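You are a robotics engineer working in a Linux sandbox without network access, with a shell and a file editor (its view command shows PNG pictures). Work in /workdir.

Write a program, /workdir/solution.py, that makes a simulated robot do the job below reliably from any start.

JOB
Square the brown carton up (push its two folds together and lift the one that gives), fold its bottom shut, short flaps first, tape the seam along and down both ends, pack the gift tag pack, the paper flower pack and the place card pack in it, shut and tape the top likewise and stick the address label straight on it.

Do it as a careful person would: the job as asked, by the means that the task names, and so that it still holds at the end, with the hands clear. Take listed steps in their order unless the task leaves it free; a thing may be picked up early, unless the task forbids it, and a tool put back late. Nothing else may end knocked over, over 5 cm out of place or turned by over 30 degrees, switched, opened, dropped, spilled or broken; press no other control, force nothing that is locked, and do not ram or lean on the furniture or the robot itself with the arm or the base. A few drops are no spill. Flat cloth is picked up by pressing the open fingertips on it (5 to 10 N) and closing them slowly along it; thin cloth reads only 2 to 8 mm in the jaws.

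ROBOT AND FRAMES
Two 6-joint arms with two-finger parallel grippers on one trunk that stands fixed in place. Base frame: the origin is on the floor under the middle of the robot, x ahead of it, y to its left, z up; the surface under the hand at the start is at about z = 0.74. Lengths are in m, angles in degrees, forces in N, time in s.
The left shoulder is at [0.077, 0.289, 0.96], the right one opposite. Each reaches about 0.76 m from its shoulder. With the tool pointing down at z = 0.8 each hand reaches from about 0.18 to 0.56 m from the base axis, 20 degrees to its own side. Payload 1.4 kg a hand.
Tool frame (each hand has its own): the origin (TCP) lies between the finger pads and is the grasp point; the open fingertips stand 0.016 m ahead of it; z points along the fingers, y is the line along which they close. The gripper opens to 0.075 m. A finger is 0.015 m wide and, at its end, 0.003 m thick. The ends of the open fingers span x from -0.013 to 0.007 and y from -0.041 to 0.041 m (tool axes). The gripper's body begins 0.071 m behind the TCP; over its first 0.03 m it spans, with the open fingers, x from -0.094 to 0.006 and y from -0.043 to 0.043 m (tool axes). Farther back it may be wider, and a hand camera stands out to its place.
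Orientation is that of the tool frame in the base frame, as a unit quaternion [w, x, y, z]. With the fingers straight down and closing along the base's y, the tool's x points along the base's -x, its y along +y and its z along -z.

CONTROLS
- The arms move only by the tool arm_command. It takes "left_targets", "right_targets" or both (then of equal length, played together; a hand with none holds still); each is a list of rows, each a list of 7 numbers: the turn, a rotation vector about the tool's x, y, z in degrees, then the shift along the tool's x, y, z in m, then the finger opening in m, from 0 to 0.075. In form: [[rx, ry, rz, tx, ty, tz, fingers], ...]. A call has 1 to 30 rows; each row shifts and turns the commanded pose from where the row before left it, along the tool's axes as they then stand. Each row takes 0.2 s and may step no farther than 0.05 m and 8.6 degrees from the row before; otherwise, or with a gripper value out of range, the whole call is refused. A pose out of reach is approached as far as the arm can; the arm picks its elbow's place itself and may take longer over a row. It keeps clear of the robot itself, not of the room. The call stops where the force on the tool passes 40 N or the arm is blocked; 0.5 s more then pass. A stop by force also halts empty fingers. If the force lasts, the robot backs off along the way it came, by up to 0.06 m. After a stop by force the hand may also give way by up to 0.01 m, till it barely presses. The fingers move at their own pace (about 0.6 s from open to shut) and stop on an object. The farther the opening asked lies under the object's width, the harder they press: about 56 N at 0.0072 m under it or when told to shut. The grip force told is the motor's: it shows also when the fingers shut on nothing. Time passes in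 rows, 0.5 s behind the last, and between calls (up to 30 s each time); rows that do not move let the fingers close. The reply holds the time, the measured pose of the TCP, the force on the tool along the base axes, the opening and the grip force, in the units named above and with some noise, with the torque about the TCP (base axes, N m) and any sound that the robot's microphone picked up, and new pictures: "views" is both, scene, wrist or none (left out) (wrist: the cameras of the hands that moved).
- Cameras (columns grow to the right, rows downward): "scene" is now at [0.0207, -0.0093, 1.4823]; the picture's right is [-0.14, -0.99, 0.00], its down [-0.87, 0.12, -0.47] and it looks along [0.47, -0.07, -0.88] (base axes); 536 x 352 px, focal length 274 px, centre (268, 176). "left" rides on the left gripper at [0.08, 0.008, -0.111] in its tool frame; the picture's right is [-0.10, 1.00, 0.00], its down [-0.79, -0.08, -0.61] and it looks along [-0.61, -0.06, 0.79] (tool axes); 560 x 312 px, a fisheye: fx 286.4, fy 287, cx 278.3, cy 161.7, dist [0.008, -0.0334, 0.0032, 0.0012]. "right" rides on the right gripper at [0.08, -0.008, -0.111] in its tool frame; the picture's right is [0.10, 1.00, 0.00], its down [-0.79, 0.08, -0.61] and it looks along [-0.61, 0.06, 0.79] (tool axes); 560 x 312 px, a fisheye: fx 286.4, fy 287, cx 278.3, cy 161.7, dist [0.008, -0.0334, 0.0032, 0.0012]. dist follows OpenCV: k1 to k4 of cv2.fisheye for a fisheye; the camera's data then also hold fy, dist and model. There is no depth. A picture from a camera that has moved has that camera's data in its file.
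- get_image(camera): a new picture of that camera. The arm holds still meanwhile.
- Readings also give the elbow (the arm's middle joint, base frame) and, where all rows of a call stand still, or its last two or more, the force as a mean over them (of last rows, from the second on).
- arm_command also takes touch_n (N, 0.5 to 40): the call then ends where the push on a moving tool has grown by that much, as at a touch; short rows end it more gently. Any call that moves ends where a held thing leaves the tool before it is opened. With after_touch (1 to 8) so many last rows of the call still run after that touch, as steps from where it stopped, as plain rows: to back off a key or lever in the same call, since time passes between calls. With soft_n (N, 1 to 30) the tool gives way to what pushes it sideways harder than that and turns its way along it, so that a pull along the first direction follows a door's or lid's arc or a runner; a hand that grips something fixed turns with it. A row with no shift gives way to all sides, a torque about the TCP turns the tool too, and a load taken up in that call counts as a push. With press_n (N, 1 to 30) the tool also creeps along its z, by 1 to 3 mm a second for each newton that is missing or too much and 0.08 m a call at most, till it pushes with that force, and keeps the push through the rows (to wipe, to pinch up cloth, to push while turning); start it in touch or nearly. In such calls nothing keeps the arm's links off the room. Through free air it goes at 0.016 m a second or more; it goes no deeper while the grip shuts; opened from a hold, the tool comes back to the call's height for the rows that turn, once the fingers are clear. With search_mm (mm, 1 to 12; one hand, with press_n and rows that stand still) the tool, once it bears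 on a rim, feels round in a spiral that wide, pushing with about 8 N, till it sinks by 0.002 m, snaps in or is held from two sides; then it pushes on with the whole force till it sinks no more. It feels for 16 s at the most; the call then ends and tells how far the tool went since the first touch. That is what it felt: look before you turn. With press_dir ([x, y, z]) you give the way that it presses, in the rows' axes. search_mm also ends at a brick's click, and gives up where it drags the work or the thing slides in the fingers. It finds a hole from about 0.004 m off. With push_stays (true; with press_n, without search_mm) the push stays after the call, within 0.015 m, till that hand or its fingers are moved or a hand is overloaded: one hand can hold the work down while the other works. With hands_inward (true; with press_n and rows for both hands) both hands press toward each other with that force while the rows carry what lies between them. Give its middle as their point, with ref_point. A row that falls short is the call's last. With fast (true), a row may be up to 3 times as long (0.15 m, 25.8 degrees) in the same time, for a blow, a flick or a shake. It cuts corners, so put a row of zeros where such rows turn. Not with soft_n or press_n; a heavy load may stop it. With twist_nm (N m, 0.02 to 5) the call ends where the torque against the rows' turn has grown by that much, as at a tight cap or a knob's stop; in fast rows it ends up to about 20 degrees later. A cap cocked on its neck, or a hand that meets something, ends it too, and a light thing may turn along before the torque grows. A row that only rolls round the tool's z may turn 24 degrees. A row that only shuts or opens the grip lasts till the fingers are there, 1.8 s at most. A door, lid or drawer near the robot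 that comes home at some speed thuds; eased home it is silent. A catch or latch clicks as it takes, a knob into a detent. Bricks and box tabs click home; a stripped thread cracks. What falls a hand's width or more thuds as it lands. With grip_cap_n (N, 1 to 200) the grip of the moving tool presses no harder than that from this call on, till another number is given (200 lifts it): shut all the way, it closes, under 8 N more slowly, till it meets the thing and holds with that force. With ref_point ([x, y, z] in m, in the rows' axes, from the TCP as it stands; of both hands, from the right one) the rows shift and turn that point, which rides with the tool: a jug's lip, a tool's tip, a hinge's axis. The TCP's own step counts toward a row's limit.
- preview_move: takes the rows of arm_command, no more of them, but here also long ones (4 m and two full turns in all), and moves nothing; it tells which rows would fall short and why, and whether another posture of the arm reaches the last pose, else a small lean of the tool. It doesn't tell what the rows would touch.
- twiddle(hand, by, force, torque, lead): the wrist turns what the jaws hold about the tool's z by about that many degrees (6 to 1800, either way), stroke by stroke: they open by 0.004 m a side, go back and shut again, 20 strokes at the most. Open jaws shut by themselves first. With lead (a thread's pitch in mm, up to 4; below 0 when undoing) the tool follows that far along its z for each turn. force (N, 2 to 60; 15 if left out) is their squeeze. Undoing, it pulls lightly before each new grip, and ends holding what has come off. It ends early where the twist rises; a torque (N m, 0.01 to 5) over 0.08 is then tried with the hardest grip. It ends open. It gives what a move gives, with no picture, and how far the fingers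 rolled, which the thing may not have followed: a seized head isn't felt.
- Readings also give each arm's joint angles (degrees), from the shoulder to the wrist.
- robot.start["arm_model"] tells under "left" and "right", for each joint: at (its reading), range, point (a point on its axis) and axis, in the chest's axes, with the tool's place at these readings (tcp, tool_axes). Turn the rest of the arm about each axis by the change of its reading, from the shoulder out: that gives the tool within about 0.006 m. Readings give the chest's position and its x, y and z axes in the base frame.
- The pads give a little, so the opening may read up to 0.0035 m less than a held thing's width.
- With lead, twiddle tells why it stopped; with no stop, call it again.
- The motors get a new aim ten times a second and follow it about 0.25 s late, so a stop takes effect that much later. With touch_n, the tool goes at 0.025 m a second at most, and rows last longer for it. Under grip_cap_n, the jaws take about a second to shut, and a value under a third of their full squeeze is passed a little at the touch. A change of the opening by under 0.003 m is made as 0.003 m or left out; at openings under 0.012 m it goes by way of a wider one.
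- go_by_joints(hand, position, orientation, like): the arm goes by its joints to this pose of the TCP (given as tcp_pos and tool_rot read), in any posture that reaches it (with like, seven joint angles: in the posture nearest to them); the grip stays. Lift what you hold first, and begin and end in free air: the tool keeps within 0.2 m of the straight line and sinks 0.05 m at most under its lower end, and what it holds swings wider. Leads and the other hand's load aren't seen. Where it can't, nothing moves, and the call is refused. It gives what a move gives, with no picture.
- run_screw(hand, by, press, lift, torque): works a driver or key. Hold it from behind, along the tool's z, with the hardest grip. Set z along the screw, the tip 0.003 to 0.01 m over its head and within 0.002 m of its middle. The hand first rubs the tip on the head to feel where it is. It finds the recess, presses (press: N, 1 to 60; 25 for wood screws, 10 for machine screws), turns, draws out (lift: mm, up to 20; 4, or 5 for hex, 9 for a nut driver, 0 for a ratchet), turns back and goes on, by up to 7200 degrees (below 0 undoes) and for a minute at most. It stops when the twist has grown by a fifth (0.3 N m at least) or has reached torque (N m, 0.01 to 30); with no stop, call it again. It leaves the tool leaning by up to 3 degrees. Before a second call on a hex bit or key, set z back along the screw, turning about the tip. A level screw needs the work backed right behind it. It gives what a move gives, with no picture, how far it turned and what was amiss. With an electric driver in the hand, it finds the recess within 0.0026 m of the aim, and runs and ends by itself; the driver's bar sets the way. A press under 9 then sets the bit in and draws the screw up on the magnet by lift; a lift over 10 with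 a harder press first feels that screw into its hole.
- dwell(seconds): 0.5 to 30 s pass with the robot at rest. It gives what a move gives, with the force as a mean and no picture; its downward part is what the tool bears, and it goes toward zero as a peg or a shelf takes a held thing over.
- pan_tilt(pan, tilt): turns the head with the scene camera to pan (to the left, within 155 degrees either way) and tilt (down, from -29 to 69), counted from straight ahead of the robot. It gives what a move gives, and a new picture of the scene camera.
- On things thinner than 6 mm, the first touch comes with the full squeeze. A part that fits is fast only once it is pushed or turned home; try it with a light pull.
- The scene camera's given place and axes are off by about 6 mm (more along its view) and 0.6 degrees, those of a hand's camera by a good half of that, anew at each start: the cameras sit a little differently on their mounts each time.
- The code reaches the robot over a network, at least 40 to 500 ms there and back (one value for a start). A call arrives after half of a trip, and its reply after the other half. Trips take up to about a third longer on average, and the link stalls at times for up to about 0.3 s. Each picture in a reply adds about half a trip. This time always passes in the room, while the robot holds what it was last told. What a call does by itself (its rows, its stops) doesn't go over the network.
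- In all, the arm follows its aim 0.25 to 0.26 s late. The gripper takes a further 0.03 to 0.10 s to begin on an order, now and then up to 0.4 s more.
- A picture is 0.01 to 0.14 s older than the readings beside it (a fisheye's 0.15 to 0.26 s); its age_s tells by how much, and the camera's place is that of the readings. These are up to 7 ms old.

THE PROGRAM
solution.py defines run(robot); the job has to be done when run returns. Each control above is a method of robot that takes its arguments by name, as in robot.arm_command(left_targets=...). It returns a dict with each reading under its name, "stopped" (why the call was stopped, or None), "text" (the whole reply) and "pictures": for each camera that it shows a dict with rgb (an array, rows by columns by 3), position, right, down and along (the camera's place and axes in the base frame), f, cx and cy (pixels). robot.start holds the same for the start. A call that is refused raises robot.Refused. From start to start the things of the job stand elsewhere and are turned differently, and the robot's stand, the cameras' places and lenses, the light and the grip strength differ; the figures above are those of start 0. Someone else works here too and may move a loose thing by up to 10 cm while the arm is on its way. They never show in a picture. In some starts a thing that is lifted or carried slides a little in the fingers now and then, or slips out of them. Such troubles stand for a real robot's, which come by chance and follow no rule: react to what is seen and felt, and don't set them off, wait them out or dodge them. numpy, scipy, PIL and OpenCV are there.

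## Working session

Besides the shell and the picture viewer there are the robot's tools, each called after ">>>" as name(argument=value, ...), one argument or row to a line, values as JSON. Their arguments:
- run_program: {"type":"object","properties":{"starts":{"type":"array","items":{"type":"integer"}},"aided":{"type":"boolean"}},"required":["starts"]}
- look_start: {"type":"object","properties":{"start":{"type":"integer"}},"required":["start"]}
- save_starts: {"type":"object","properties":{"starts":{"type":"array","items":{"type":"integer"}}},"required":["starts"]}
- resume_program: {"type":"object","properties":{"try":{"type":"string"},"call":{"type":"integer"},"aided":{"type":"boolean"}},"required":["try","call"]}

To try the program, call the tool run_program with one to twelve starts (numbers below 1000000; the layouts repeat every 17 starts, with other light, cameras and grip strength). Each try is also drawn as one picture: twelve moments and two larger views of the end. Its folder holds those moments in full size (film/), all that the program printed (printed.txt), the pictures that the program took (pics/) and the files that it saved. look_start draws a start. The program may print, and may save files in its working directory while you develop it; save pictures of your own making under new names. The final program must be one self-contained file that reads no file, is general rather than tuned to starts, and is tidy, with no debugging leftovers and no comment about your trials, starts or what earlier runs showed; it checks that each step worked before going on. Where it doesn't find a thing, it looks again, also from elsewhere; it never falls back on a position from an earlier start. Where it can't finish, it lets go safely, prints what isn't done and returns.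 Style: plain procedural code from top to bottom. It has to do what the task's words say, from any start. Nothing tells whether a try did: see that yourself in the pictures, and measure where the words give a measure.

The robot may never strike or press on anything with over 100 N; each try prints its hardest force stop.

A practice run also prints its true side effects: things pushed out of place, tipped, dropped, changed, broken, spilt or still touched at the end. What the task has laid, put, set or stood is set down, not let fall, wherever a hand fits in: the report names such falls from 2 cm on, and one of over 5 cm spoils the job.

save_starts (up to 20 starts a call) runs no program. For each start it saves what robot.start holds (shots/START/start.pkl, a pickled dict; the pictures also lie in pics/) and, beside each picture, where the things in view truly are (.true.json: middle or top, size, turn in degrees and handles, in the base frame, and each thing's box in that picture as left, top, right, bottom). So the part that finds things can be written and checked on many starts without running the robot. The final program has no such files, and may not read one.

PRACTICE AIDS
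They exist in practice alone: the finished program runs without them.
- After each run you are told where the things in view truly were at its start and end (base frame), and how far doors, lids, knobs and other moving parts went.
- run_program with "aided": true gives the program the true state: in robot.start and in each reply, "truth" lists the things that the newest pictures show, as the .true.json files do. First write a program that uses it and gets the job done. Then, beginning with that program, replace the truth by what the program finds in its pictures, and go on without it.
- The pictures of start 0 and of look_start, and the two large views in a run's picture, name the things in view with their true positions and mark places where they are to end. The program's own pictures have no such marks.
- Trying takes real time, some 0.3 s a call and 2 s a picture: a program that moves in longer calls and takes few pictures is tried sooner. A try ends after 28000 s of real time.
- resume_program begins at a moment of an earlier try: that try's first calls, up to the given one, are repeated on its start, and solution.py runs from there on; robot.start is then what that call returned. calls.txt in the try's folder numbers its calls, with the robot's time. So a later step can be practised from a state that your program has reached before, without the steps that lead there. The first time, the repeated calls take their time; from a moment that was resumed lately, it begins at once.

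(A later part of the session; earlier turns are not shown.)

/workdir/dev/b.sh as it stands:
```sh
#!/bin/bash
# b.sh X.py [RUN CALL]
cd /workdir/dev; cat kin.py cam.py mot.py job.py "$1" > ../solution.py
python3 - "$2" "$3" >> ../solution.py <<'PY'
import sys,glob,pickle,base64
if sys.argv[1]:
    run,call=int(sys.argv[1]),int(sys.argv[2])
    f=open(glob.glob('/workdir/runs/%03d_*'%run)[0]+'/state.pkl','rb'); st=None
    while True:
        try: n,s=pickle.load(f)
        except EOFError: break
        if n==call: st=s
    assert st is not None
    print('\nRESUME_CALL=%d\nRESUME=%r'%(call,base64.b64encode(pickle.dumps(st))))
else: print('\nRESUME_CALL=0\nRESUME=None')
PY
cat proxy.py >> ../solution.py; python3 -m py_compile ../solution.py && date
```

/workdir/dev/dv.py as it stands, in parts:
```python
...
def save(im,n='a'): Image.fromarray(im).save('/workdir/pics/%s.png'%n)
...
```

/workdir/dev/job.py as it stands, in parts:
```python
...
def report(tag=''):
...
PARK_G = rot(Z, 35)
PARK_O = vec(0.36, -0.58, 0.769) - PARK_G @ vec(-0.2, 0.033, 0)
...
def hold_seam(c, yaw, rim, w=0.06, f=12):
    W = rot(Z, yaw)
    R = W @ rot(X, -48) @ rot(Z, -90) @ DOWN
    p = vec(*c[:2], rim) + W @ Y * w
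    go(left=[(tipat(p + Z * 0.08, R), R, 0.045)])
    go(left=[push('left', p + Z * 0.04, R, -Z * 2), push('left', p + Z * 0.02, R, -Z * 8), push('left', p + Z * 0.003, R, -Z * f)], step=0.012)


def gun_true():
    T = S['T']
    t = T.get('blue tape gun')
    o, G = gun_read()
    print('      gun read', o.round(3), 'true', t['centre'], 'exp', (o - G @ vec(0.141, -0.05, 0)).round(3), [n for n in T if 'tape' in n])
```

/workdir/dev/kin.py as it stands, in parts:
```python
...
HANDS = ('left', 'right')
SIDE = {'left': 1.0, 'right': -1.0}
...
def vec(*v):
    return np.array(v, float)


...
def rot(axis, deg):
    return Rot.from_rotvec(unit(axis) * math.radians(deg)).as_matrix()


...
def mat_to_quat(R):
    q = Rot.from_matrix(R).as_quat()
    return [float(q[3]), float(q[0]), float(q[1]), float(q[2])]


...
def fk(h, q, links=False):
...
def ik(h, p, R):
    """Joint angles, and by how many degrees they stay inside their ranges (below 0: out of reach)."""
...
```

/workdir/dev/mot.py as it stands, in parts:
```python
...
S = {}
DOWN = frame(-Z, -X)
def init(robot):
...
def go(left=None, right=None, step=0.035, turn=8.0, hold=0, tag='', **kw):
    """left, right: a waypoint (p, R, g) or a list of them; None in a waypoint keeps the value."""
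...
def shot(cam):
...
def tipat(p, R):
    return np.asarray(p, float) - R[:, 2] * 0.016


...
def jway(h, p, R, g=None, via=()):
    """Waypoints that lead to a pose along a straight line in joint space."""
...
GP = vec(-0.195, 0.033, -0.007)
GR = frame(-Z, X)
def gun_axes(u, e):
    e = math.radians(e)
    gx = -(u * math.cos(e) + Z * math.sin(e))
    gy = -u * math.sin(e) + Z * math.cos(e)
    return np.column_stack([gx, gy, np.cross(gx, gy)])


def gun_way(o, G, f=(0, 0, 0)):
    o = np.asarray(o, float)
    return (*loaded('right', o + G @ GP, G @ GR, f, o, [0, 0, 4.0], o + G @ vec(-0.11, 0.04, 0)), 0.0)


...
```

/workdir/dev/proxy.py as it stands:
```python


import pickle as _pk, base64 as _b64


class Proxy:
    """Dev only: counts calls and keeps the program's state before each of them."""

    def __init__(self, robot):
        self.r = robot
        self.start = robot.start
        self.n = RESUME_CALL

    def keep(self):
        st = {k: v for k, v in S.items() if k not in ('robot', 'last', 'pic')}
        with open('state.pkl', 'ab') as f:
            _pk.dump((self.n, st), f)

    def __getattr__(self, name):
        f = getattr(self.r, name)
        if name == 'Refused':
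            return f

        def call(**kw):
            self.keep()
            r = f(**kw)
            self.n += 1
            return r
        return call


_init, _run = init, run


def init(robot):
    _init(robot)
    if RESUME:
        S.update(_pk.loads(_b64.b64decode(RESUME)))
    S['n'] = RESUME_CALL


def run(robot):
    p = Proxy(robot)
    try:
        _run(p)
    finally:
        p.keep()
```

```bash
cd /workdir/dev; cat > sph.py <<'E'
exec(open('/workdir/dev/lay.py').read().split("if __name__")[0])
exec(open('/workdir/dev/mot.py').read())
def seg(a,b,r,n): return np.column_stack([np.linspace(a,b,n),np.full(n,r)])
def hand_sph(h,g):
    L=[]
    for s in (1,-1):
        L+=[(-0.001,s*(g/2+0.002),0.010,0.007),(-0.008,s*(g/2+0.004),-0.005,0.012),(-0.014,s*(g/2+0.005),-0.025,0.018),(-0.012,s*(g/2+0.008),-0.05,0.018),(-0.045,s*(g/2+0.008),-0.045,0.018),(-0.08,s*(g/2+0.008),-0.06,0.016)]
    L+=[(x,y,-0.081,0.019) for x in (-0.08,-0.045,-0.01) for y in (-0.028,0,0.028)]
    L+=[(-0.045,0,z,0.03) for z in (-0.115,-0.14,-0.17)]+[(0.03,0,-0.122,0.006),(0.055,0,-0.122,0.006),(0.088,0.008*SIDE[h],-0.121,0.025)]
    return np.array(L)
def arm_sph(h,p,R,g=0.0):
    H=hand_sph(h,g); H[:,:3]=H[:,:3]@R.T+p
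    q,m=ik(h,p,R); _,_,(sh,el,w4,w5)=fk(h,q,True)
    A=rot(Z,-SIDE[h]*q[0]); up=A@rot(Y,q[1]+q[2]+q[3])@-X; fu=A@rot(Y,q[1]+q[2])@-X
    return np.vstack([H,seg(w5+up*0.04,w5+up*0.085,0.035,2),seg(w4,w4,0.048,1),seg(el+fu*0.06,w4,0.036,7),seg(sh,el,0.045,6),seg(el+fu*0.02,el+fu*0.02,0.072,1)]),m,q
GS=np.array([(0,0,z,0.016) for z in (-0.015,0.015)]+[(-0.02,0.012,z,0.016) for z in (-0.015,0.015)]+[(-0.108+0.035*math.cos(a),0.0575+0.035*math.sin(a),0,0.032) for a in np.arange(6)*1.047]+[(x,0.033,0,0.02) for x in (-0.19,-0.22,-0.25,-0.28)])
def gun_sph(o,G):
    H=GS.copy(); H[:,:3]=H[:,:3]@G.T+o; return H
def dist(A,B): return (np.linalg.norm(A[:,None,:3]-B[None,:,:3],axis=2)-A[:,None,3]-B[None,:,3]).min()
def boxd(A,c,R,half):
    e=np.abs((A[:,:3]-c)@R)-half
    return (np.linalg.norm(np.maximum(e,0),axis=1)+np.minimum(e.max(1),0)-A[:,3]).min()
PLATE=(vec(-0.1,0,0.85),np.eye(3),vec(0.25,0.41,0.05))
E
cat > /tmp/a.py <<'E'
exec(open('/workdir/dev/sph.py').read())
def stroke(c,psi,rim,e_end):
    u=rot(Z,psi)@Y; out=[]
    for s,z,e in ((-0.15,-0.055,90),(-0.1225,-0.055,86),(-0.1225,0.0,86),(-0.05,0.0125,70),(0.05,0.0125,55),(0.11,0.0125,max(e_end,35)),(0.1225,0,e_end),(0.1225,-0.055,e_end),(0.14,0.06,e_end+20)):
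        o=c+u*s+Z*(rim+z); G=gun_axes(u,e); A,m,q=arm_sph('right',o+G@GP,G@GR,0.022); out.append((np.vstack([A,gun_sph(o,G)]),m,q))
    return out
for cx,cy in ((0.45,-0.17),(0.40,-0.15),(0.5,-0.2),(0.42,-0.25),(0.5,-0.1)):
 for psi in (15,30,45,60):
  for rim in (0.907,0.838):
    best=None
    c=vec(cx,cy,0); W=rot(Z,psi)
    for e in (15,35):
        St=stroke(c,psi,rim,e); mr=min(s[1] for s in St); pl=min(boxd(np.vstack([s[0][:27],s[0][-14:]]),*PLATE) for s in St)
        Rt=np.vstack([s[0] for s in St[6:8]])
        b=None
        for s0,v in ((0.0,0.05),(0.05,0.05),(-0.04,0.03)):
          tip=c+W@vec(v,s0,rim)
          for az in (-90,-65,-40):
            for tl in (25,40,55):
              for roll in (0,90,-90,180):
                R=rot(Z,az)@rot(Y,-tl)@rot(Z,roll)@DOWN
                p=tipat(tip,R); q,m=ik('left',p,R)
                if m<6: continue
                A,m,q=arm_sph('left',p,R,0.0)
                if (A[2:,2]-A[2:,3]).min()<rim-0.004 and boxd(A[[2,3,4,5,8,9,10,11]+list(range(12,len(A)))],c+Z*(rim-0.05),W,vec(0.075,0.11,0.05))<0.002: continue
                d=dist(A,Rt)
                if b is None or d>b[0]: b=(round(d,3),s0,v,az,tl,roll,round(m))
        print(cx,cy,psi,rim,'e',e,'mr %.0f plate %.3f'%(mr,pl),b)
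E
time python3 /tmp/a.py | sed 's/np.float64//g' | awk 'NR%2==0 || 1' | grep -v "0.838 e 15"
```

```text
0.45 -0.17 15 0.907 e 15 mr 23 plate 0.040 ((-0.004), 0.05, 0.05, -40, 40, -90, 33)
0.45 -0.17 15 0.907 e 35 mr 30 plate 0.104 ((-0.005), 0.05, 0.05, -90, 55, 0, 39)
0.45 -0.17 15 0.838 e 35 mr 17 plate 0.051 ((-0.005), 0.05, 0.05, -90, 55, 0, 39)
0.45 -0.17 30 0.907 e 15 mr 9 plate 0.016 ((0.03), 0.05, 0.05, -90, 55, 0, 39)
0.45 -0.17 30 0.907 e 35 mr 22 plate 0.087 ((0.014), 0.05, 0.05, -90, 55, 0, 39)
0.45 -0.17 30 0.838 e 35 mr 4 plate 0.018 ((0.014), 0.05, 0.05, -90, 55, 0, 39)
0.45 -0.17 45 0.907 e 15 mr -6 plate -0.000 ((0.057), 0.0, 0.05, -90, 55, 0, 32)
0.45 -0.17 45 0.907 e 35 mr 13 plate 0.067 ((0.024), 0.05, 0.05, -90, 55, 0, 40)
0.45 -0.17 45 0.838 e 35 mr -10 plate 0.016 ((0.05), 0.0, 0.05, -90, 55, 0, 41)
0.45 -0.17 60 0.907 e 15 mr -30 plate -0.009 ((0.101), -0.04, 0.03, -90, 55, 0, 11)
0.45 -0.17 60 0.907 e 35 mr -4 plate 0.056 ((0.086), -0.04, 0.03, -90, 55, 0, 11)
0.45 -0.17 60 0.838 e 35 mr -35 plate -0.004 ((0.098), -0.04, 0.03, -90, 55, 0, 25)
0.4 -0.15 15 0.907 e 15 mr 19 plate 0.016 ((0.014), 0.05, 0.05, -65, 40, 90, 48)
0.4 -0.15 15 0.907 e 35 mr 20 plate 0.078 ((-0.005), 0.05, 0.05, -90, 55, 0, 40)
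0.4 -0.15 15 0.838 e 35 mr 11 plate 0.020 ((0.006), 0.05, 0.05, -65, 25, 90, 45)
0.4 -0.15 30 0.907 e 15 mr 11 plate 0.002 ((0.035), 0.05, 0.05, -90, 40, 0, 42)
0.4 -0.15 30 0.907 e 35 mr 22 plate 0.050 ((0.014), 0.05, 0.05, -90, 55, 0, 40)
0.4 -0.15 30 0.838 e 35 mr 5 plate 0.018 ((0.032), 0.0, 0.05, -40, 25, 90, 21)
0.4 -0.15 45 0.907 e 15 mr -3 plate -0.009 ((0.065), 0.0, 0.05, -90, 55, 0, 42)
0.4 -0.15 45 0.907 e 35 mr 15 plate 0.035 ((0.049), 0.0, 0.05, -90, 55, 0, 42)
0.4 -0.15 45 0.838 e 35 mr -8 plate -0.014 ((0.06), 0.0, 0.05, -90, 55, 0, 42)
0.4 -0.15 60 0.907 e 15 mr -22 plate -0.009 ((0.101), -0.04, 0.03, -90, 55, 0, 43)
0.4 -0.15 60 0.907 e 35 mr -2 plate 0.031 ((0.098), -0.04, 0.03, -90, 55, 0, 43)
0.4 -0.15 60 0.838 e 35 mr -30 plate -0.014 ((0.098), -0.04, 0.03, -90, 40, 0, 29)
0.5 -0.2 15 0.907 e 15 mr 21 plate 0.083 ((-0.017), 0.05, 0.05, -40, 55, 0, 43)
0.5 -0.2 15 0.907 e 35 mr 30 plate 0.134 ((-0.034), 0.05, 0.05, -65, 55, 0, 36)
0.5 -0.2 15 0.838 e 35 mr 16 plate 0.094 ((-0.014), 0.05, 0.05, -65, 40, 90, 14)
0.5 -0.2 30 0.907 e 15 mr 7 plate 0.028 ((0.005), 0.05, 0.05, -90, 55, 0, 11)
0.5 -0.2 30 0.907 e 35 mr 21 plate 0.101 ((-0.015), 0.05, 0.05, -40, 40, 90, 26)
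0.5 -0.2 30 0.838 e 35 mr 3 plate 0.046 ((0.014), 0.05, 0.05, -90, 55, 0, 25)
0.5 -0.2 45 0.907 e 15 mr -9 plate 0.016 ((0.045), 0.05, 0.05, -90, 55, 0, 26)
0.5 -0.2 45 0.907 e 35 mr 11 plate 0.089 ((0.024), 0.05, 0.05, -90, 55, 0, 26)
0.5 -0.2 45 0.838 e 35 mr -12 plate 0.023 ((0.024), 0.05, 0.05, -90, 55, 0, 36)
0.5 -0.2 60 0.907 e 15 mr -38 plate 0.001 ((0.06), 0.0, 0.05, -65, 55, 0, 34)
0.5 -0.2 60 0.907 e 35 mr -4 plate 0.079 ((0.05), 0.05, 0.05, -90, 55, 90, 24)
0.5 -0.2 60 0.838 e 35 mr -35 plate 0.018 ((0.073), 0.0, 0.05, -90, 55, 0, 8)
0.42 -0.25 15 0.907 e 15 mr 9 plate 0.021 ((0.014), 0.05, 0.05, -65, 40, 90, 29)
0.42 -0.25 15 0.907 e 35 mr 22 plate 0.092 ((-0.009), 0.05, 0.05, -90, 55, 0, 28)
0.42 -0.25 15 0.838 e 35 mr 4 plate 0.029 ((-0.005), 0.05, 0.05, -90, 55, 0, 38)
0.42 -0.25 30 0.907 e 15 mr -4 plate 0.012 ((0.03), 0.05, 0.05, -90, 55, 0, 39)
0.42 -0.25 30 0.907 e 35 mr 14 plate 0.066 ((0.014), 0.05, 0.05, -90, 55, 0, 39)
0.42 -0.25 30 0.838 e 35 mr -10 plate 0.018 ((0.014), 0.05, 0.05, -90, 55, 0, 45)
0.42 -0.25 45 0.907 e 15 mr -24 plate -0.009 ((0.071), 0.0, 0.05, -90, 55, 0, 16)
0.42 -0.25 45 0.907 e 35 mr -4 plate 0.049 ((0.055), 0.0, 0.05, -90, 55, 0, 16)
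0.42 -0.25 45 0.838 e 35 mr -34 plate -0.004 ((0.06), 0.0, 0.05, -90, 55, 0, 28)
0.42 -0.25 60 0.907 e 15 mr -114 plate -0.009 ((0.088), 0.0, 0.05, -90, 55, 0, 26)
0.42 -0.25 60 0.907 e 35 mr -20 plate 0.045 ((0.073), 0.0, 0.05, -90, 55, 0, 26)
0.42 -0.25 60 0.838 e 35 mr -99 plate -0.014 ((0.073), 0.0, 0.05, -90, 55, 0, 36)
0.5 -0.1 15 0.907 e 15 mr 29 plate 0.083 ((0.012), 0.05, 0.05, -40, 40, -90, 25)
0.5 -0.1 15 0.907 e 35 mr 32 plate 0.134 ((-0.033), 0.05, 0.05, -65, 55, 90, 48)
0.5 -0.1 15 0.838 e 35 mr 24 plate 0.094 ((-0.015), 0.05, 0.05, -40, 40, -90, 25)
0.5 -0.1 30 0.907 e 15 mr 21 plate 0.028 ((0.019), 0.05, 0.05, -90, 55, 0, 34)
0.5 -0.1 30 0.907 e 35 mr 30 plate 0.101 ((-0.002), 0.05, 0.05, -65, 40, 0, 41)
0.5 -0.1 30 0.838 e 35 mr 17 plate 0.046 ((0.014), 0.05, 0.05, -90, 55, 0, 34)
0.5 -0.1 45 0.907 e 15 mr 6 plate 0.016 ((0.045), 0.05, 0.05, -90, 55, 0, 34)
0.5 -0.1 45 0.907 e 35 mr 21 plate 0.089 ((0.019), 0.05, 0.05, -90, 55, 0, 34)
0.5 -0.1 45 0.838 e 35 mr 3 plate 0.023 ((0.027), 0.05, 0.05, -90, 40, 0, 39)
0.5 -0.1 60 0.907 e 15 mr -10 plate 0.001 ((0.087), 0.0, 0.05, -90, 55, 0, 31)
0.5 -0.1 60 0.907 e 35 mr 12 plate 0.079 ((0.057), 0.0, 0.05, -90, 55, 0, 31)
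0.5 -0.1 60 0.838 e 35 mr -11 plate 0.018 ((0.073), 0.0, 0.05, -90, 55, 0, 35)
real	0m1.659s
user	0m1.798s
sys	0m0.029s
```

```bash
cd /workdir/dev; cat > /tmp/a.py <<'E'
exec(open('/workdir/dev/sph.py').read())
import itertools
def tips(c,psi,loc,z,h): return c+rot(Z,psi)@vec(loc[0]*SIDE[h],loc[1]*SIDE[h],z)
for cx,cy in ((0.45,-0.17),(0.41,-0.15),(0.47,-0.22),(0.43,-0.27),(0.48,-0.1)):
  for rim in (0.907,0.838):
    c=vec(cx,cy,0)
    for h in HANDS:
        res=[]
        for az,tl,roll in itertools.product(range(-180,180,30),(0,10,20,30,40,50),range(-180,180,30)):
            if tl==0 and az: continue
            R=rot(Z,az)@rot(Y,-tl)@rot(Z,roll-az)@DOWN
            mm=99; dd=1
            for psis,loc in (((0,-45,-90),(-0.082,0.075)),((90,45,0),(0.05,0.117))):
                for psi in psis:
                    p=tipat(tips(c,psi,loc,rim-0.025,h),R); m=ik(h,p,R)[1]; mm=min(mm,m)
                    if mm<3: break
                    H=hand_sph(h,0)[[1,2,3,4,5,7,8,9,10,11]+list(range(12,27))]; H[:,:3]=H[:,:3]@R.T+p
                    dd=min(dd,boxd(H,c+Z*(rim-0.05),rot(Z,psi),vec(0.075,0.11,0.05)))
                if mm<3: break
            if mm>=3: res.append((round(min(mm,15)/1500+min(dd,0.003),4),round(mm),round(dd*1000),az,tl,roll))
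        res.sort(reverse=True); print(cx,cy,rim,h,[r[1:] for r in res[:5]])
E
time python3 /tmp/a.py | sed 's/np.float64//g'
```

```text
0.45 -0.17 0.907 left [(40, 2, -60, 50, -120), (34, 2, -30, 50, 30), (55, 1, -30, 50, 0), (55, 1, -60, 50, -90), (10, 3, -60, 50, -150)]
0.45 -0.17 0.907 right [(22, -3, 60, 30, 0), (24, -5, 30, 20, 0), (24, -6, 60, 30, 30), (26, -6, 30, 20, -30), (35, -7, 60, 40, 0)]
0.45 -0.17 0.838 left [(40, 2, -60, 50, -120), (34, 2, -30, 50, 30), (50, 1, -30, 50, 0), (50, 1, -60, 50, -90), (10, 3, -60, 50, -150)]
0.45 -0.17 0.838 right [(21, -2, 60, 20, 0), (36, -3, 60, 30, 0), (18, -3, 30, 10, -30), (24, -4, 60, 20, -30), (20, -4, 0, 10, -30)]
0.41 -0.15 0.907 left [(40, 2, -60, 50, -120), (31, 2, -30, 50, 30), (45, 1, -30, 50, 0), (44, 1, -60, 50, -90), (11, 3, -60, 50, -150)]
0.41 -0.15 0.907 right [(20, -2, 60, 20, 0), (32, -3, 60, 30, 0), (15, -3, 30, 10, -30), (22, -4, 60, 20, -30), (16, -4, 0, 10, -30)]
0.41 -0.15 0.838 left [(35, 2, -60, 50, -120), (31, 2, -30, 50, 30), (39, 1, -30, 50, 0), (39, 1, -60, 50, -90), (11, 3, -60, 50, -150)]
0.41 -0.15 0.838 right [(13, 3, 90, 40, 0), (13, 2, 90, 30, 0), (11, 3, 90, 50, 0), (15, 0, 90, 40, 30), (15, 0, 90, 20, -30)]
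0.47 -0.22 0.907 left [(42, 2, -60, 50, -120), (34, 2, -30, 50, 30), (12, 3, -60, 50, -150), (36, 1, -30, 50, 0), (35, 1, -60, 50, -90)]
0.47 -0.22 0.907 right [(14, -5, 30, 20, 0), (19, -6, 30, 20, -30), (22, -7, 60, 40, 0), (38, -7, 30, 30, 0), (25, -8, 0, 20, -30)]
0.47 -0.22 0.838 left [(42, 2, -60, 50, -120), (34, 2, -30, 50, 30), (12, 3, -60, 50, -150), (43, 1, -30, 50, 0), (42, 1, -60, 50, -90)]
0.47 -0.22 0.838 right [(20, -3, 60, 30, 0), (30, -5, 30, 20, 0), (26, -6, 60, 30, 30), (33, -6, 30, 20, -30), (33, -7, 60, 40, 0)]
0.43 -0.27 0.907 left [(18, 3, -60, 50, -150), (41, 2, -60, 50, -120), (28, 2, -30, 50, 30), (32, 1, -60, 50, -90), (31, 1, -30, 50, 0)]
0.43 -0.27 0.907 right [(16, -3, 60, 30, 0), (26, -5, 30, 20, 0), (19, -6, 60, 30, 30), (26, -6, 30, 20, -30), (12, -4, 0, 10, -30)]
0.43 -0.27 0.838 left [(18, 3, -60, 50, -150), (46, 2, -60, 50, -120), (28, 2, -30, 50, 30), (39, 1, -60, 50, -90), (38, 1, -30, 50, 0)]
0.43 -0.27 0.838 right [(22, -2, 60, 20, 0), (30, -3, 60, 30, 0), (23, -3, 30, 10, -30), (13, -2, 60, 10, -30), (23, -4, 60, 20, -30)]
0.48 -0.1 0.907 left [(42, 2, -30, 50, 30), (33, 2, -60, 50, -120), (48, 1, -30, 50, 0), (47, 1, -60, 50, -90), (12, 3, -30, 50, 60)]
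0.48 -0.1 0.907 right [(26, -7, 60, 40, 0), (32, -7, 30, 30, 0), (29, -8, 60, 40, 30), (38, -9, 30, 30, -30), (38, -10, 60, 50, 30)]
0.48 -0.1 0.838 left [(38, 2, -30, 50, 30), (33, 2, -60, 50, -120), (43, 1, -30, 50, 0), (42, 1, -60, 50, -90), (12, 3, -30, 50, 60)]
0.48 -0.1 0.838 right [(16, -3, 60, 30, 0), (20, -6, 60, 30, 30), (13, -5, 30, 20, 0), (23, -6, 30, 20, -30), (36, -7, 60, 40, 0)]
real	0m2.600s
user	0m2.435s
sys	0m0.121s
```

```bash
cd /workdir/dev; cat >> job.py <<'E'


def sync(h, p, R):
    S['last'] = S['robot'].go_by_joints(hand=h, position=[float(v) for v in p], orientation=mat_to_quat(R))
    S['n'] += 1
    S['cmd'][h] = (np.asarray(p, float), R)


def put_gun(o=PARK_O, G=PARK_G):
    go(right=[gun_way(o + Z * 0.17, G), gun_way(o + Z * 0.03, G)], step=0.04)
    go(right=[gun_way(o + Z * 0.006, G), (o + G @ GP, G @ GR)], step=0.01)
    go(right=(None, None, 0.06), hold=2)
    go(right=(o + G @ GP + Z * 0.12, G @ GR))


def aim(az, tilt, roll):
    return rot(Z, az) @ rot(Y, -tilt) @ rot(Z, roll - az) @ DOWN


def spin(c0, c1, psi0, psi1, rim, loc, n):
    R = {'left': aim(-45, 50, 0), 'right': aim(60, 25, 0)}

    def way(h, k, out=0.0, up=0.0):
        W = rot(Z, psi0 + (psi1 - psi0) * k)
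        return tipat(c0 + (c1 - c0) * k + Z * (rim - 0.02 + up) + W @ (vec(*loc, 0) + vec(*n, 0) * (0.005 + out)) * SIDE[h], R[h]), R[h], 0.0
    go(**{h: jway(h, *way(h, 0, 0.02, 0.06)) for h in HANDS}, step=0.045, turn=8.5)
    go(**{h: [way(h, 0, 0.02), way(h, 0)] + [way(h, k) for k in np.linspace(0, 1, 10)[1:]] + [way(h, 1, 0.015), way(h, 1, 0.02, 0.06)] for h in HANDS}, step=0.02)


def box_true(rim):
    T = report()
    t = T['brown carton inside']
    return vec(*t['top'][:2], 0), (t['yaw'] + 90 + 90) % 180 - 90
E
cat > p4.py <<'E'


def run(robot):
    init(robot); S['quiet'] = 0
    rim = 0.907
    sync('left', vec(0.40, 0.2, 0.98), aim(-45, 50, 0))
    put_gun()
    c, psi = box_true(rim)
    c1 = vec(0.45, -0.18, 0)
    spin(c, c1, psi, -90, rim, (-0.075, 0.075), (-1, 0))
    c, psi = box_true(rim)
    spin(c, c1, psi % 180, 0, rim, (0.05, 0.11), (0, 1))
    c, psi = box_true(rim)
E
./b.sh p4.py 37 108
```

```text
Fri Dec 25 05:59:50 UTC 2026
```

>>> resume_program(
  try="runs/037_start0",
  call=108,
  aided=true,
)

```text
start 0: the program crashed; ended at 244 s after 13 calls; force stops 1, the hardest at 54 N; side effects: none; picture: runs/038_start0/film.png
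truly, at the start (base frame, m): brown carton middle [0.417, -0.15, 0.742], turned -90.0 degrees; gift tag pack middle [0.37, 0.026, 0.752], turned 28.0 degrees; brown carton inside top [0.377, -0.15, 0.818], turned -90.0 degrees; paper flower pack middle [0.328, 0.137, 0.757], turned -158.0 degrees; place card pack middle [0.443, 0.137, 0.755], turned -147.0 degrees; address label middle [0.544, 0.1, 0.815], turned -90.0 degrees; brown carton front bottom flap middle [0.333, -0.15, 0.742], turned to 0.0 degrees (shut 90.0, open 0.0); brown carton left bottom flap middle [0.337, -0.115, 0.748], turned to 0.0 degrees (shut 90.0, open 0.0); brown carton back bottom flap middle [0.333, -0.3, 0.751], turned to 0.0 degrees (shut 90.0, open 0.0); brown carton left wall middle [0.417, -0.115, 0.748], turned to 2.0 degrees (shut 90.0, open 0.0); brown carton back wall middle [0.417, -0.3, 0.751], turned to 178.0 degrees (shut 90.0, open 0.0); brown carton front top flap middle [0.501, -0.15, 0.742], turned to 0.0 degrees (shut 90.0, open 0.0); brown carton left top flap middle [0.497, -0.115, 0.748], turned to 0.0 degrees (shut 90.0, open 0.0); brown carton back top flap middle [0.501, -0.3, 0.751], turned to 0.0 degrees (shut 90.0, open 0.0); label feeder middle [0.577, 0.1, 0.777], turned -90.0 degrees; blue tape gun middle [0.457, -0.515, 0.769], turned 0.0 degrees
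truly, at the end (base frame, m): brown carton middle [0.458, -0.054, 0.861], turned -174.0 degrees; gift tag pack middle [0.37, 0.026, 0.752], turned 28.0 degrees; brown carton inside top [0.466, -0.13, 0.901], turned -174.0 degrees; paper flower pack middle [0.328, 0.137, 0.757], turned -158.0 degrees; place card pack middle [0.443, 0.137, 0.755], turned -147.0 degrees; address label middle [0.544, 0.1, 0.815], turned -90.0 degrees; brown carton left bottom flap middle [0.536, -0.121, 0.901], turned to 92.6 degrees (shut 90.0, open 0.0); brown carton right wall middle [0.352, -0.143, 0.861], turned to 87.4 degrees (shut 90.0, open 0.0); brown carton right bottom flap middle [0.39, -0.14, 0.903], turned to 90.1 degrees (shut 90.0, open 0.0); brown carton back bottom flap middle [0.464, -0.169, 0.907], turned to 90.3 degrees (shut 90.0, open 0.0); brown carton back wall middle [0.468, -0.207, 0.861], turned to 92.6 degrees (shut 90.0, open 0.0); brown carton front bottom flap middle [0.462, -0.092, 0.907], turned to 90.3 degrees (shut 90.0, open 0.0); brown carton right top flap middle [0.352, -0.143, 0.781], turned to 0.0 degrees (shut 90.0, open 0.0); brown carton back top flap middle [0.469, -0.211, 0.778], turned to -6.3 degrees (shut 90.0, open 0.0); carton leaflet middle [0.777, -0.2, 0.873], turned -90.0 degrees; label feeder middle [0.577, 0.1, 0.777], turned -90.0 degrees
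truly, parts that move: brown carton front bottom flap turns from 90 (shut) to 0 (open) degrees: 0 at the start, 0 to 90.3 on the way, 90.3 at the end; brown carton left bottom flap turns from 90 (shut) to 0 (open) degrees: 0 at the start, 0 to 92.7 on the way, 92.6 at the end; brown carton back bottom flap turns from 90 (shut) to 0 (open) degrees: 0 at the start, 0 to 90.3 on the way, 90.3 at the end; brown carton left wall turns from 90 (shut) to 0 (open) degrees: 2 at the start, 2 to 87.4 on the way, 87.4 at the end; brown carton back wall turns from 90 (shut) to 0 (open) degrees: 178 at the start, 92.6 to 178 on the way, 92.6 at the end; brown carton front top flap turns from 90 (shut) to 0 (open) degrees: 0 at the start, 0 to 8.3 on the way, 8.3 at the end; brown carton left top flap turns from 90 (shut) to 0 (open) degrees: 0 at the start, 0 to 0 on the way, 0 at the end; brown carton back top flap turns from 90 (shut) to 0 (open) degrees: 0 at the start, -6.3 to 0 on the way, -6.3 at the end
 -2.  -2.] [-1.  3.  0.] F [0.3, 0.6, -2.6] g 0.0219 56.3
#111 t222  r [ 0.358 -0.573  0.764] e [-6.  4.  2.] [ 1. -1.  0.] F [-1.0, 1.6, 1.4] g 0.0219 56.0
#112 t224  r [ 0.352 -0.573  0.763] e [-13.   4.   1.] [1. 1. 0.] F [-1.4, 1.4, 1.4] g 0.0599 0.1
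#113 t225  r [ 0.353 -0.57   0.88 ] e [-11.   7.  -2.] [1. 2. 0.] F [-1.6, 0.9, -1.2] g 0.0599 0.0
#114 pic scene
     wall [87.4] [0.378, -0.128, 0.861] -92.0 90 in [0.455, -0.13, 0.901] bB 90 fB 90 lB 93 rB 91 fT 1 []
   !! reach right -2.8 [ 3. 59. 21. 85. 69.  5.]
#116 t233  l [ 0.349 -0.042  0.958] e [-0.  1.  1.] [0. 0. 0.] F [-0.7, 0.7, -0.2] g 0.0 41.7
#116 t233  r [ 0.555 -0.212  0.962] e [6. 2. 0.] [ 1. -3. -0.] F [-5.7, 0.7, -2.1] g 0.0 41.9
#117 t239  l [ 0.518 -0.072  0.956] e [ 2. -1. -1.] [ 0.  0. -0.] F [-0.5, -0.1, -1.7] g 0.0 41.7
#117 t239  r [ 0.362 -0.284  0.96 ] e [-10.   2.  -1.] [ 0.  2. -0.] F [2.5, 0.4, -0.9] g 0.0 41.8
#118 pic scene
     wall [87.4] [0.45, -0.096, 0.861] -177.0 90 in [0.454, -0.173, 0.901] bB 90 fB 90 rB 90 fT 1 rT -0 []
   !! reach right -10.2 [ 2. 65. 14. 88. 69.  4.]
#119 t242  l [ 0.307 -0.122  0.956] e [-1. -0. -2.] [ 0.  0. -0.] F [1.9, -1.0, -0.5] g 0.0 41.5
#119 t242  r [ 0.571 -0.218  0.952] e [14.  5.  5.] [ 2. -4. -0.] F [-7.9, -1.9, 2.8] g 0.0 41.6
   !! reach right -21.8 [ 2. 71. 14. 82. 69.  4.]
#120 t244  l [ 0.305 -0.121  0.928] e [-186.  -85.  -29.] [ 0.  0. -0.] F [0.0, 0.5, -0.8] g 0.0 41.4
#120 t244  r [ 0.576 -0.18   0.927] e [179. 141. -34.] [18.  2. -1.] F [-18.3, -2.2, -3.3] g 0.0 0.1
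     right hand out of reach, approached as far as the arm can: row 3 (row 3: the arm can't take that pose from this posture; short by 0.018 m and 0.0 degrees) | stopped in row 3 (right hand): the force on the tool passed its limit at 54 N (the readings are from after the stop); the commanded pose is now the measured one
#121 pic scene
     wall [87.4] [0.458, -0.053, 0.861] -174.0 90 in None bB 90 fB 90 rB 90 rT 0 []
Traceback (most recent call last):
  File "solution.py", line 675, in run
    _run(p)
    ~~~~^^^
  File "solution.py", line 627, in run
    c, psi = box_true(rim)
             ~~~~~~~~^^^^^
  File "solution.py", line 613, in box_true
    t = T['brown carton inside']
        ~^^^^^^^^^^^^^^^^^^^^^^^
KeyError: 'brown carton inside'
```

```bash
cd /workdir/dev; cat > /tmp/a.py <<'E'
exec(open('/workdir/dev/sph.py').read())
import itertools
for cx,cy in ((0.44,-0.17),(0.41,-0.15),(0.47,-0.22),(0.46,-0.1)):
  for rim in (0.907,0.838):
    c=vec(cx,cy,0)
    for h in ['right']:
        res=[]
        for az,tl,roll in itertools.product(range(0,91,15),(20,25,30,35,40,50),range(-60,91,30)):
            R=rot(Z,az)@rot(Y,-tl)@rot(Z,roll-az)@DOWN
            mm=99; dd=1
            for psis,loc,n in (((0,-50,-105),(-0.075,0.075),(-1,0)),((75,40,0),(0.055,0.11),(0,1))):
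                for k,psi in enumerate(psis):
                    def tip(out,up): return c+Z*(rim-0.018+up)+rot(Z,psi)@(vec(*loc,0)+vec(*n,0)*(0.007+out))*SIDE[h]
                    p=tipat(tip(0,0),R); mm=min(mm,ik(h,p,R)[1],ik(h,tipat(tip(0.02,0.045),R),R)[1])
                    H=hand_sph(h,0)[[1,2,3,4,5,7,8,9,10,11]+list(range(12,27))]; H[:,:3]=H[:,:3]@R.T+p
                    dd=min(dd,boxd(H,c+Z*(rim-0.05),rot(Z,psi),vec(0.075,0.11,0.05)))
            if mm>=8: res.append((round(min(mm,20)/3000+min(dd,0.003),4),round(mm),round(dd*1000),az,tl,roll))
        res.sort(reverse=True); print(cx,cy,rim,h,[r[1:] for r in res[:5]])
E
time python3 /tmp/a.py | sed 's/np.float64//g'
```

```text
0.44 -0.17 0.907 right [(21, -4, 60, 40, 0), (23, -4, 30, 25, 0), (23, -5, 45, 30, 0), (14, -3, 60, 35, 0), (28, -5, 15, 25, 0)]
0.44 -0.17 0.838 right [(19, -1, 60, 25, 0), (25, -2, 60, 30, 0), (22, -3, 45, 20, 0), (30, -3, 60, 35, 0), (31, -3, 45, 25, 0)]
0.41 -0.15 0.907 right [(18, -2, 60, 30, 0), (24, -3, 60, 35, 0), (22, -3, 45, 25, 0), (20, -4, 30, 20, 0), (29, -4, 60, 40, 0)]
0.41 -0.15 0.838 right [(21, 0, 75, 35, 0), (18, 0, 75, 30, 0), (23, -1, 75, 40, 0), (28, -1, 60, 25, 0), (32, -2, 60, 30, 0)]
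0.47 -0.22 0.907 right [(19, -5, 15, 25, 0), (23, -6, 30, 30, 0), (18, -6, 45, 35, 0), (31, -7, 15, 30, 0), (22, -7, 0, 25, 0)]
0.47 -0.22 0.838 right [(30, -4, 30, 25, 0), (27, -5, 45, 30, 0), (15, -3, 45, 25, 0), (36, -5, 15, 25, 0), (24, -5, 15, 20, 0)]
0.46 -0.1 0.907 right [(24, -4, 60, 40, 0), (21, -5, 45, 30, 0), (18, -4, 30, 25, 0), (22, -5, 15, 25, 0), (13, -3, 60, 35, 0)]
0.46 -0.1 0.838 right [(23, -2, 60, 30, 0), (32, -3, 60, 35, 0), (20, -3, 75, 50, 0), (28, -3, 45, 25, 0), (23, -4, 30, 20, 0)]
real	0m1.899s
user	0m1.880s
sys	0m0.110s
```

```bash
cd /workdir/dev; sed -i "s/'right': aim(60, 25, 0)}/'right': aim(42, 34, 0)}/; s/way(h, 0, 0.02, 0.06)) for h/way(h, 0, 0.015, 0.045)) for h/; s/\[way(h, 0, 0.02), way(h, 0)\]/[way(h, 0, 0.015), way(h, 0)]/" job.py
python3 - <<'E'
s=open('/workdir/dev/job.py').read()
s=s.replace("""    t = T['brown carton inside']
    return vec(*t['top'][:2], 0), (t['yaw'] + 90 + 90) % 180 - 90""","""    t = T['brown carton']
    return vec(*t['centre'][:2], 0) + rot(Z, t['yaw']) @ Y * (0.0755 if t['centre'][2] > 0.83 else -0.0755), (t['yaw'] + 90 + 90) % 180 - 90""")
s+='''

def take_gun(o=PARK_O, G=PARK_G):
    go(right=jway('right', o + G @ GP + Z * 0.10, G @ GR, 0.06), turn=8.5, step=0.045)
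    go(right=(o + G @ GP, G @ GR), step=0.02)
    go(right=(None, None, 0.0), hold=2)
    go(right=gun_way(o + Z * 0.17, G), step=0.03)
'''
open('/workdir/dev/job.py','w').write(s)
E
cat > p4.py <<'E'


def run(robot):
    init(robot); S['quiet'] = 0
    rim = 0.907
    c, psi = vec(0.454, -0.173, 0), -87
    c1 = vec(0.445, -0.18, 0)
    spin(c, c1, psi % 180, -3, rim, (0.055, 0.11), (0, 1))
    c, psi = box_true(rim)
    print(c, psi)
    W = rot(Z, psi); u = W @ Y
    take_gun()
    hold_seam(c, psi, rim)
    def at(s, z): return c + u * s + Z * (rim + z + 0.012) - X * 0.006
    go(right=jway('right', *gun_way(at(-0.165, 0.0), gun_axes(u, 88))), step=0.045)
    go(right=gun_way(at(-0.145, -0.06), gun_axes(u, 88)), step=0.02, views='both')
    shot('left')
    go(right=gun_way(at(-0.1225, -0.06), gun_axes(u, 88), u * 5), step=0.008)
    shot('left'); report(); gun_true()
    go(right=gun_way(at(-0.1225, -0.03), gun_axes(u, 88), u * 5 + Z), step=0.008)
    go(right=gun_way(at(-0.1225, 0.0), gun_axes(u, 88), u * 5 + Z), step=0.008)
    go(right=[gun_way(at(-0.119, 0.009), gun_axes(u, 88), u * 3 - Z * 3), gun_way(at(-0.108, 0.0125), gun_axes(u, 88), u * 1 - Z * 6)], step=0.008)
    go(right=gun_way(at(-0.04, 0.0125), gun_axes(u, 88), u * 1 - Z * 6), step=0.01)
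    shot('left')
    go(right=[gun_way(at(-0.05, 0.05), gun_axes(u, 88)), gun_way(at(-0.2, 0.05), gun_axes(u, 88))], step=0.03)
    shot('left'); report()
E
./b.sh p4.py 38 118
```

```text
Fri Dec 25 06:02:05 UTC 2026
```

>>> resume_program(
  try="runs/038_start0",
  call=118,
  aided=true,
)

```text
start 0: the program ran to its end; ended at 283 s after 24 calls; force stops 0; side effects: order carton back bottom is still touched; order carton front bottom is still touched; order gun is still touched; picture: runs/039_start0/film.png
truly, at the start (base frame, m): brown carton middle [0.417, -0.15, 0.742], turned -90.0 degrees; gift tag pack middle [0.37, 0.026, 0.752], turned 28.0 degrees; brown carton inside top [0.377, -0.15, 0.818], turned -90.0 degrees; paper flower pack middle [0.328, 0.137, 0.757], turned -158.0 degrees; place card pack middle [0.443, 0.137, 0.755], turned -147.0 degrees; address label middle [0.544, 0.1, 0.815], turned -90.0 degrees; brown carton front bottom flap middle [0.333, -0.15, 0.742], turned to 0.0 degrees (shut 90.0, open 0.0); brown carton left bottom flap middle [0.337, -0.115, 0.748], turned to 0.0 degrees (shut 90.0, open 0.0); brown carton back bottom flap middle [0.333, -0.3, 0.751], turned to 0.0 degrees (shut 90.0, open 0.0); brown carton left wall middle [0.417, -0.115, 0.748], turned to 2.0 degrees (shut 90.0, open 0.0); brown carton back wall middle [0.417, -0.3, 0.751], turned to 178.0 degrees (shut 90.0, open 0.0); brown carton front top flap middle [0.501, -0.15, 0.742], turned to 0.0 degrees (shut 90.0, open 0.0); brown carton left top flap middle [0.497, -0.115, 0.748], turned to 0.0 degrees (shut 90.0, open 0.0); brown carton back top flap middle [0.501, -0.3, 0.751], turned to 0.0 degrees (shut 90.0,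 open 0.0); label feeder middle [0.577, 0.1, 0.777], turned -90.0 degrees; blue tape gun middle [0.457, -0.515, 0.769], turned 0.0 degrees
truly, at the end (base frame, m): brown carton middle [0.479, -0.151, 0.861], turned 86.0 degrees; gift tag pack middle [0.37, 0.026, 0.752], turned 28.0 degrees; brown carton inside top [0.403, -0.146, 0.901], turned 86.0 degrees; paper flower pack middle [0.328, 0.137, 0.757], turned -158.0 degrees; place card pack middle [0.443, 0.137, 0.755], turned -147.0 degrees; address label middle [0.544, 0.1, 0.815], turned -90.0 degrees; brown carton right bottom flap middle [0.407, -0.069, 0.903], turned to 90.4 degrees (shut 90.0, open 0.0); brown carton front bottom flap middle [0.441, -0.148, 0.907], turned to 90.3 degrees (shut 90.0, open 0.0); brown carton back bottom flap middle [0.365, -0.136, 0.907], turned to 90.3 degrees (shut 90.0, open 0.0); brown carton right wall middle [0.411, -0.031, 0.861], turned to 87.4 degrees (shut 90.0, open 0.0); blue tape gun middle [0.423, -0.416, 1.081], turned 155.0 degrees; brown carton back wall middle [0.327, -0.133, 0.861], turned to 92.6 degrees (shut 90.0, open 0.0); brown carton left bottom flap middle [0.399, -0.216, 0.901], turned to 92.5 degrees (shut 90.0, open 0.0); brown carton right top flap middle [0.412, -0.031, 0.781], turned to -0.0 degrees (shut 90.0, open 0.0); brown carton back top flap middle [0.329, -0.133, 0.778], turned to 3.6 degrees (shut 90.0, open 0.0); label feeder middle [0.577, 0.1, 0.777], turned -90.0 degrees
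truly, parts that move: brown carton front bottom flap turns from 90 (shut) to 0 (open) degrees: 0 at the start, 0 to 90.3 on the way, 90.3 at the end; brown carton left bottom flap turns from 90 (shut) to 0 (open) degrees: 0 at the start, 0 to 92.7 on the way, 92.5 at the end; brown carton back bottom flap turns from 90 (shut) to 0 (open) degrees: 0 at the start, 0 to 90.3 on the way, 90.3 at the end; brown carton left wall turns from 90 (shut) to 0 (open) degrees: 2 at the start, 2 to 87.4 on the way, 87.4 at the end; brown carton back wall turns from 90 (shut) to 0 (open) degrees: 178 at the start, 92.6 to 178 on the way, 92.6 at the end; brown carton front top flap turns from 90 (shut) to 0 (open) degrees: 0 at the start, 0 to 3.2 on the way, 2.2 at the end; brown carton left top flap turns from 90 (shut) to 0 (open) degrees: 0 at the start, 0 to 0 on the way, -0 at the end; brown carton back top flap turns from 90 (shut) to 0 (open) degrees: 0 at the start, 0 to 3.6 on the way, 3.6 at the end
#119 t241  l [ 0.315 -0.116  0.939] e [ 2. -0. -3.] [ 0.  0. -0.] F [0.8, -1.7, -1.1] g 0.0 41.4
#119 t241  r [ 0.568 -0.224  0.94 ] e [-13.   3.  -5.] [0. 1. 0.] F [-6.4, 0.2, -1.3] g 0.0 41.8
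#120 t247  l [ 0.499 -0.04   0.955] e [ 1. -1. -2.] [-0.  0. -0.] F [0.5, 0.7, -1.5] g 0.0 41.6
#120 t247  r [ 0.368 -0.316  0.96 ] e [-9.  2. -1.] [ 0.  2. -0.] F [-0.7, 0.7, -1.5] g 0.0 41.1
#121 pic scene
     wall [87.4] [0.488, -0.169, 0.861] 94.0 90 in [0.411, -0.174, 0.901] bB 90 fB 90 lB 92 rB 90 fT 1 lT -0 rT -0 []
[ 0.4127 -0.1743  0.    ] 4.0
#122 t251  r [ 0.353 -0.572  0.862] e [-11.   5.   0.] [1. 1. 0.] F [0.6, -1.8, 1.0] g 0.0597 0.0
#123 t253  r [ 0.35  -0.571  0.762] e [-14.   6.   0.] [1. 1. 0.] F [0.2, 0.0, 0.8] g 0.0597 0.1
#124 t255  r [ 0.351 -0.573  0.762] e [-13.   4.  -1.] [ 0.  1. -0.] F [-1.1, 0.6, 2.7] g 0.0219 56.5
#125 t256  r [ 0.357 -0.576  0.93 ] e [-13.  -2.  -7.] [-1.  4. -0.] F [-1.2, 0.9, -5.9] g 0.0219 55.8
#126 t259  l [ 0.409 -0.102  0.998] e [1. 1. 0.] [-0. -0.  0.] F [-0.5, 1.0, 0.2] g 0.0454 0.1
#127 t262  l [ 0.407 -0.106  0.925] e [ 15. -30.  34.] [-9. -5. -2.] F [-1.4, 1.9, 16.5] g 0.0454 0.1
#129 t270  r [ 0.425 -0.364  1.118] e [ -5.   1. -19.] [ 3.  6. -0.] F [2.8, -1.5, -2.2] g 0.0219 55.9
     heard: rip, snap
#130 t272  r [ 0.419 -0.343  1.058] e [-10.   2. -20.] [ 2.  6. -0.] F [-0.5, 0.0, -2.7] g 0.0219 55.9
#131 pic left
#132 t274  r [ 0.42  -0.324  1.058] e [ -5. -18. -14.] [-6.  4. -5.] F [-0.4, -4.1, -4.4] g 0.0219 55.9
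#133 pic left
#134 pic scene
     wall [87.4] [0.492, -0.173, 0.861] 94.0 90 in [0.415, -0.179, 0.901] bB 90 fB 90 lB 92 rB 90 fT 3 rT -0 []
      gun read [ 0.409 -0.303  0.861] true [0.416, -0.347, 0.97] exp [ 0.413 -0.344  1.005] ['blue tape gun']
#135 t276  r [ 0.419 -0.323  1.091] e [ -6. -18. -17.] [-6.  5. -5.] F [1.7, -6.6, -5.3] g 0.0219 55.5
#136 t277  r [ 0.421 -0.323  1.12 ] e [ -3. -18. -17.] [-6.  4. -5.] F [1.1, -5.6, -6.8] g 0.0219 56.0
#137 t278  r [ 0.414 -0.317  1.104] e [ -7. -12. -12.] [-4.  4. -3.] F [2.3, -4.9, -6.8] g 0.0219 56.1
#138 t280  r [ 0.406 -0.255  1.096] e [-11. -17. -20.] [-8.  6. -3.] F [-1.7, -7.4, -5.1] g 0.0219 55.9
#139 pic left
#140 t283  r [ 0.426 -0.402  1.168] e [ -5.  -1. -17.] [ 3.  5. -0.] F [-1.7, 2.0, -7.1] g 0.0219 55.8
     heard: rip, snap
#141 pic left
#142 pic scene
     wall [87.4] [0.479, -0.151, 0.861] 86.0 90 in [0.403, -0.146, 0.901] bB 90 fB 90 lB 92 rB 90 bT 4 rT -0 []
```

```bash
cd /workdir; python3 dev/v.py 39 3 0.85 s1 l1 l2 s2 l3 l4
```

```text
Traceback (most recent call last):
  File "/workdir/dev/v.py", line 21, in <module>
    fs = src[slice(*[int(v) if v else None for v in s.split(':')])] if ':' in s else [src[int(s)]]
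                                                                                      ~~~^^^^^^^^
IndexError: list index out of range
```

View /workdir/pics/a.png

```text
The path /workdir/pics/a.png does not exist. Please provide a valid path.
```

```bash
cd /workdir; ls runs/039_start0/pics/*.png; python3 dev/v.py 39 3 0.85 s1 l0 l1 s2 l2 l3
```

```text
runs/039_start0/pics/162_scene.png
runs/039_start0/pics/165_scene.png
runs/039_start0/pics/175_right.png
runs/039_start0/pics/175_scene.png
runs/039_start0/pics/176_left.png
runs/039_start0/pics/178_left.png
runs/039_start0/pics/179_scene.png
runs/039_start0/pics/184_left.png
runs/039_start0/pics/186_left.png
runs/039_start0/pics/187_scene.png
/workdir/runs/039_start0 10 (1428, 598)
```

View /workdir/pics/a.png

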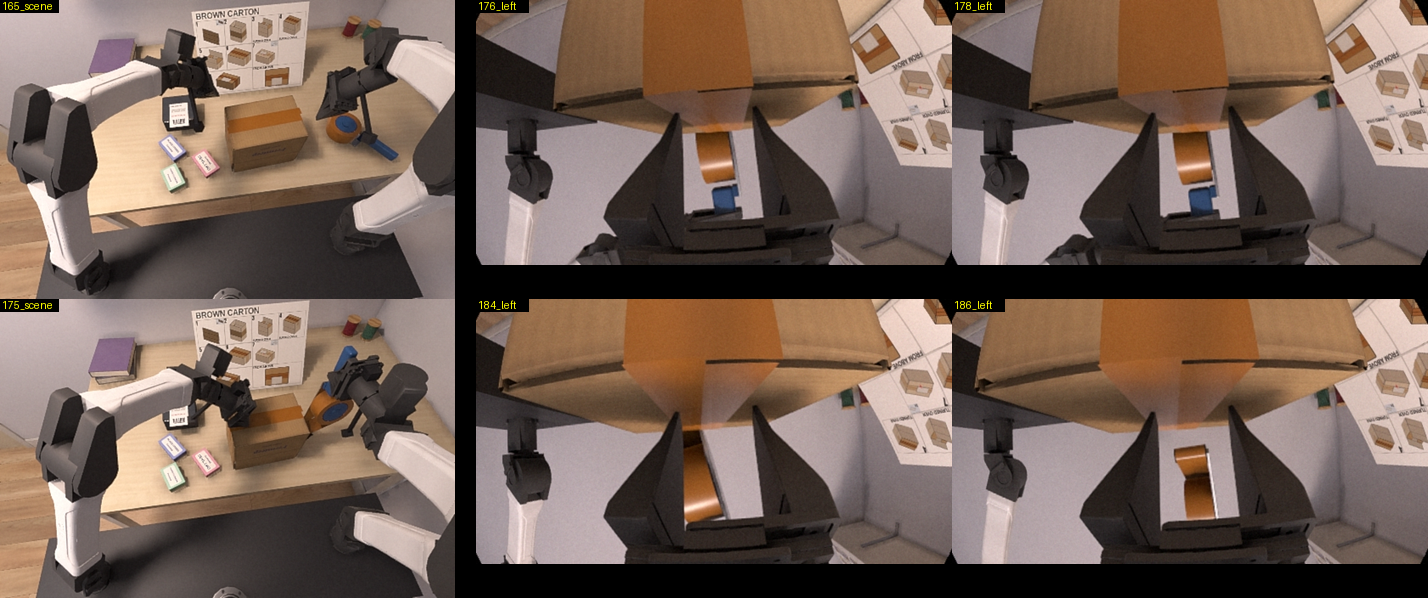

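```bash
cd /workdir; python3 dev/v.py 39 3 2 s2@240,70,480,230 s3@240,70,480,230 s4@240,70,480,230; cp pics/a.png pics/b.png; python3 dev/v.py 39 2 1 r0; python3 - <<'E'
from PIL import Image
import glob
a=Image.open('/workdir/pics/b.png'); b=Image.open('/workdir/pics/a.png')
f=sorted(glob.glob('/workdir/runs/034_start0/pics/*right.png'))
print(f)
M=Image.new('RGB',(a.width,a.height+b.height)); M.paste(a,(0,0)); M.paste(b,(0,a.height))
if f: M.paste(Image.open(f[-1]),(570,a.height))
M.save('/workdir/pics/a.png')
E
```

```text
/workdir/runs/039_start0 10 (1440, 320)
/workdir/runs/039_start0 10 (560, 312)
['/workdir/runs/034_start0/pics/107_right.png', '/workdir/runs/034_start0/pics/109_right.png', '/workdir/runs/034_start0/pics/111_right.png', '/workdir/runs/034_start0/pics/112_right.png']
```

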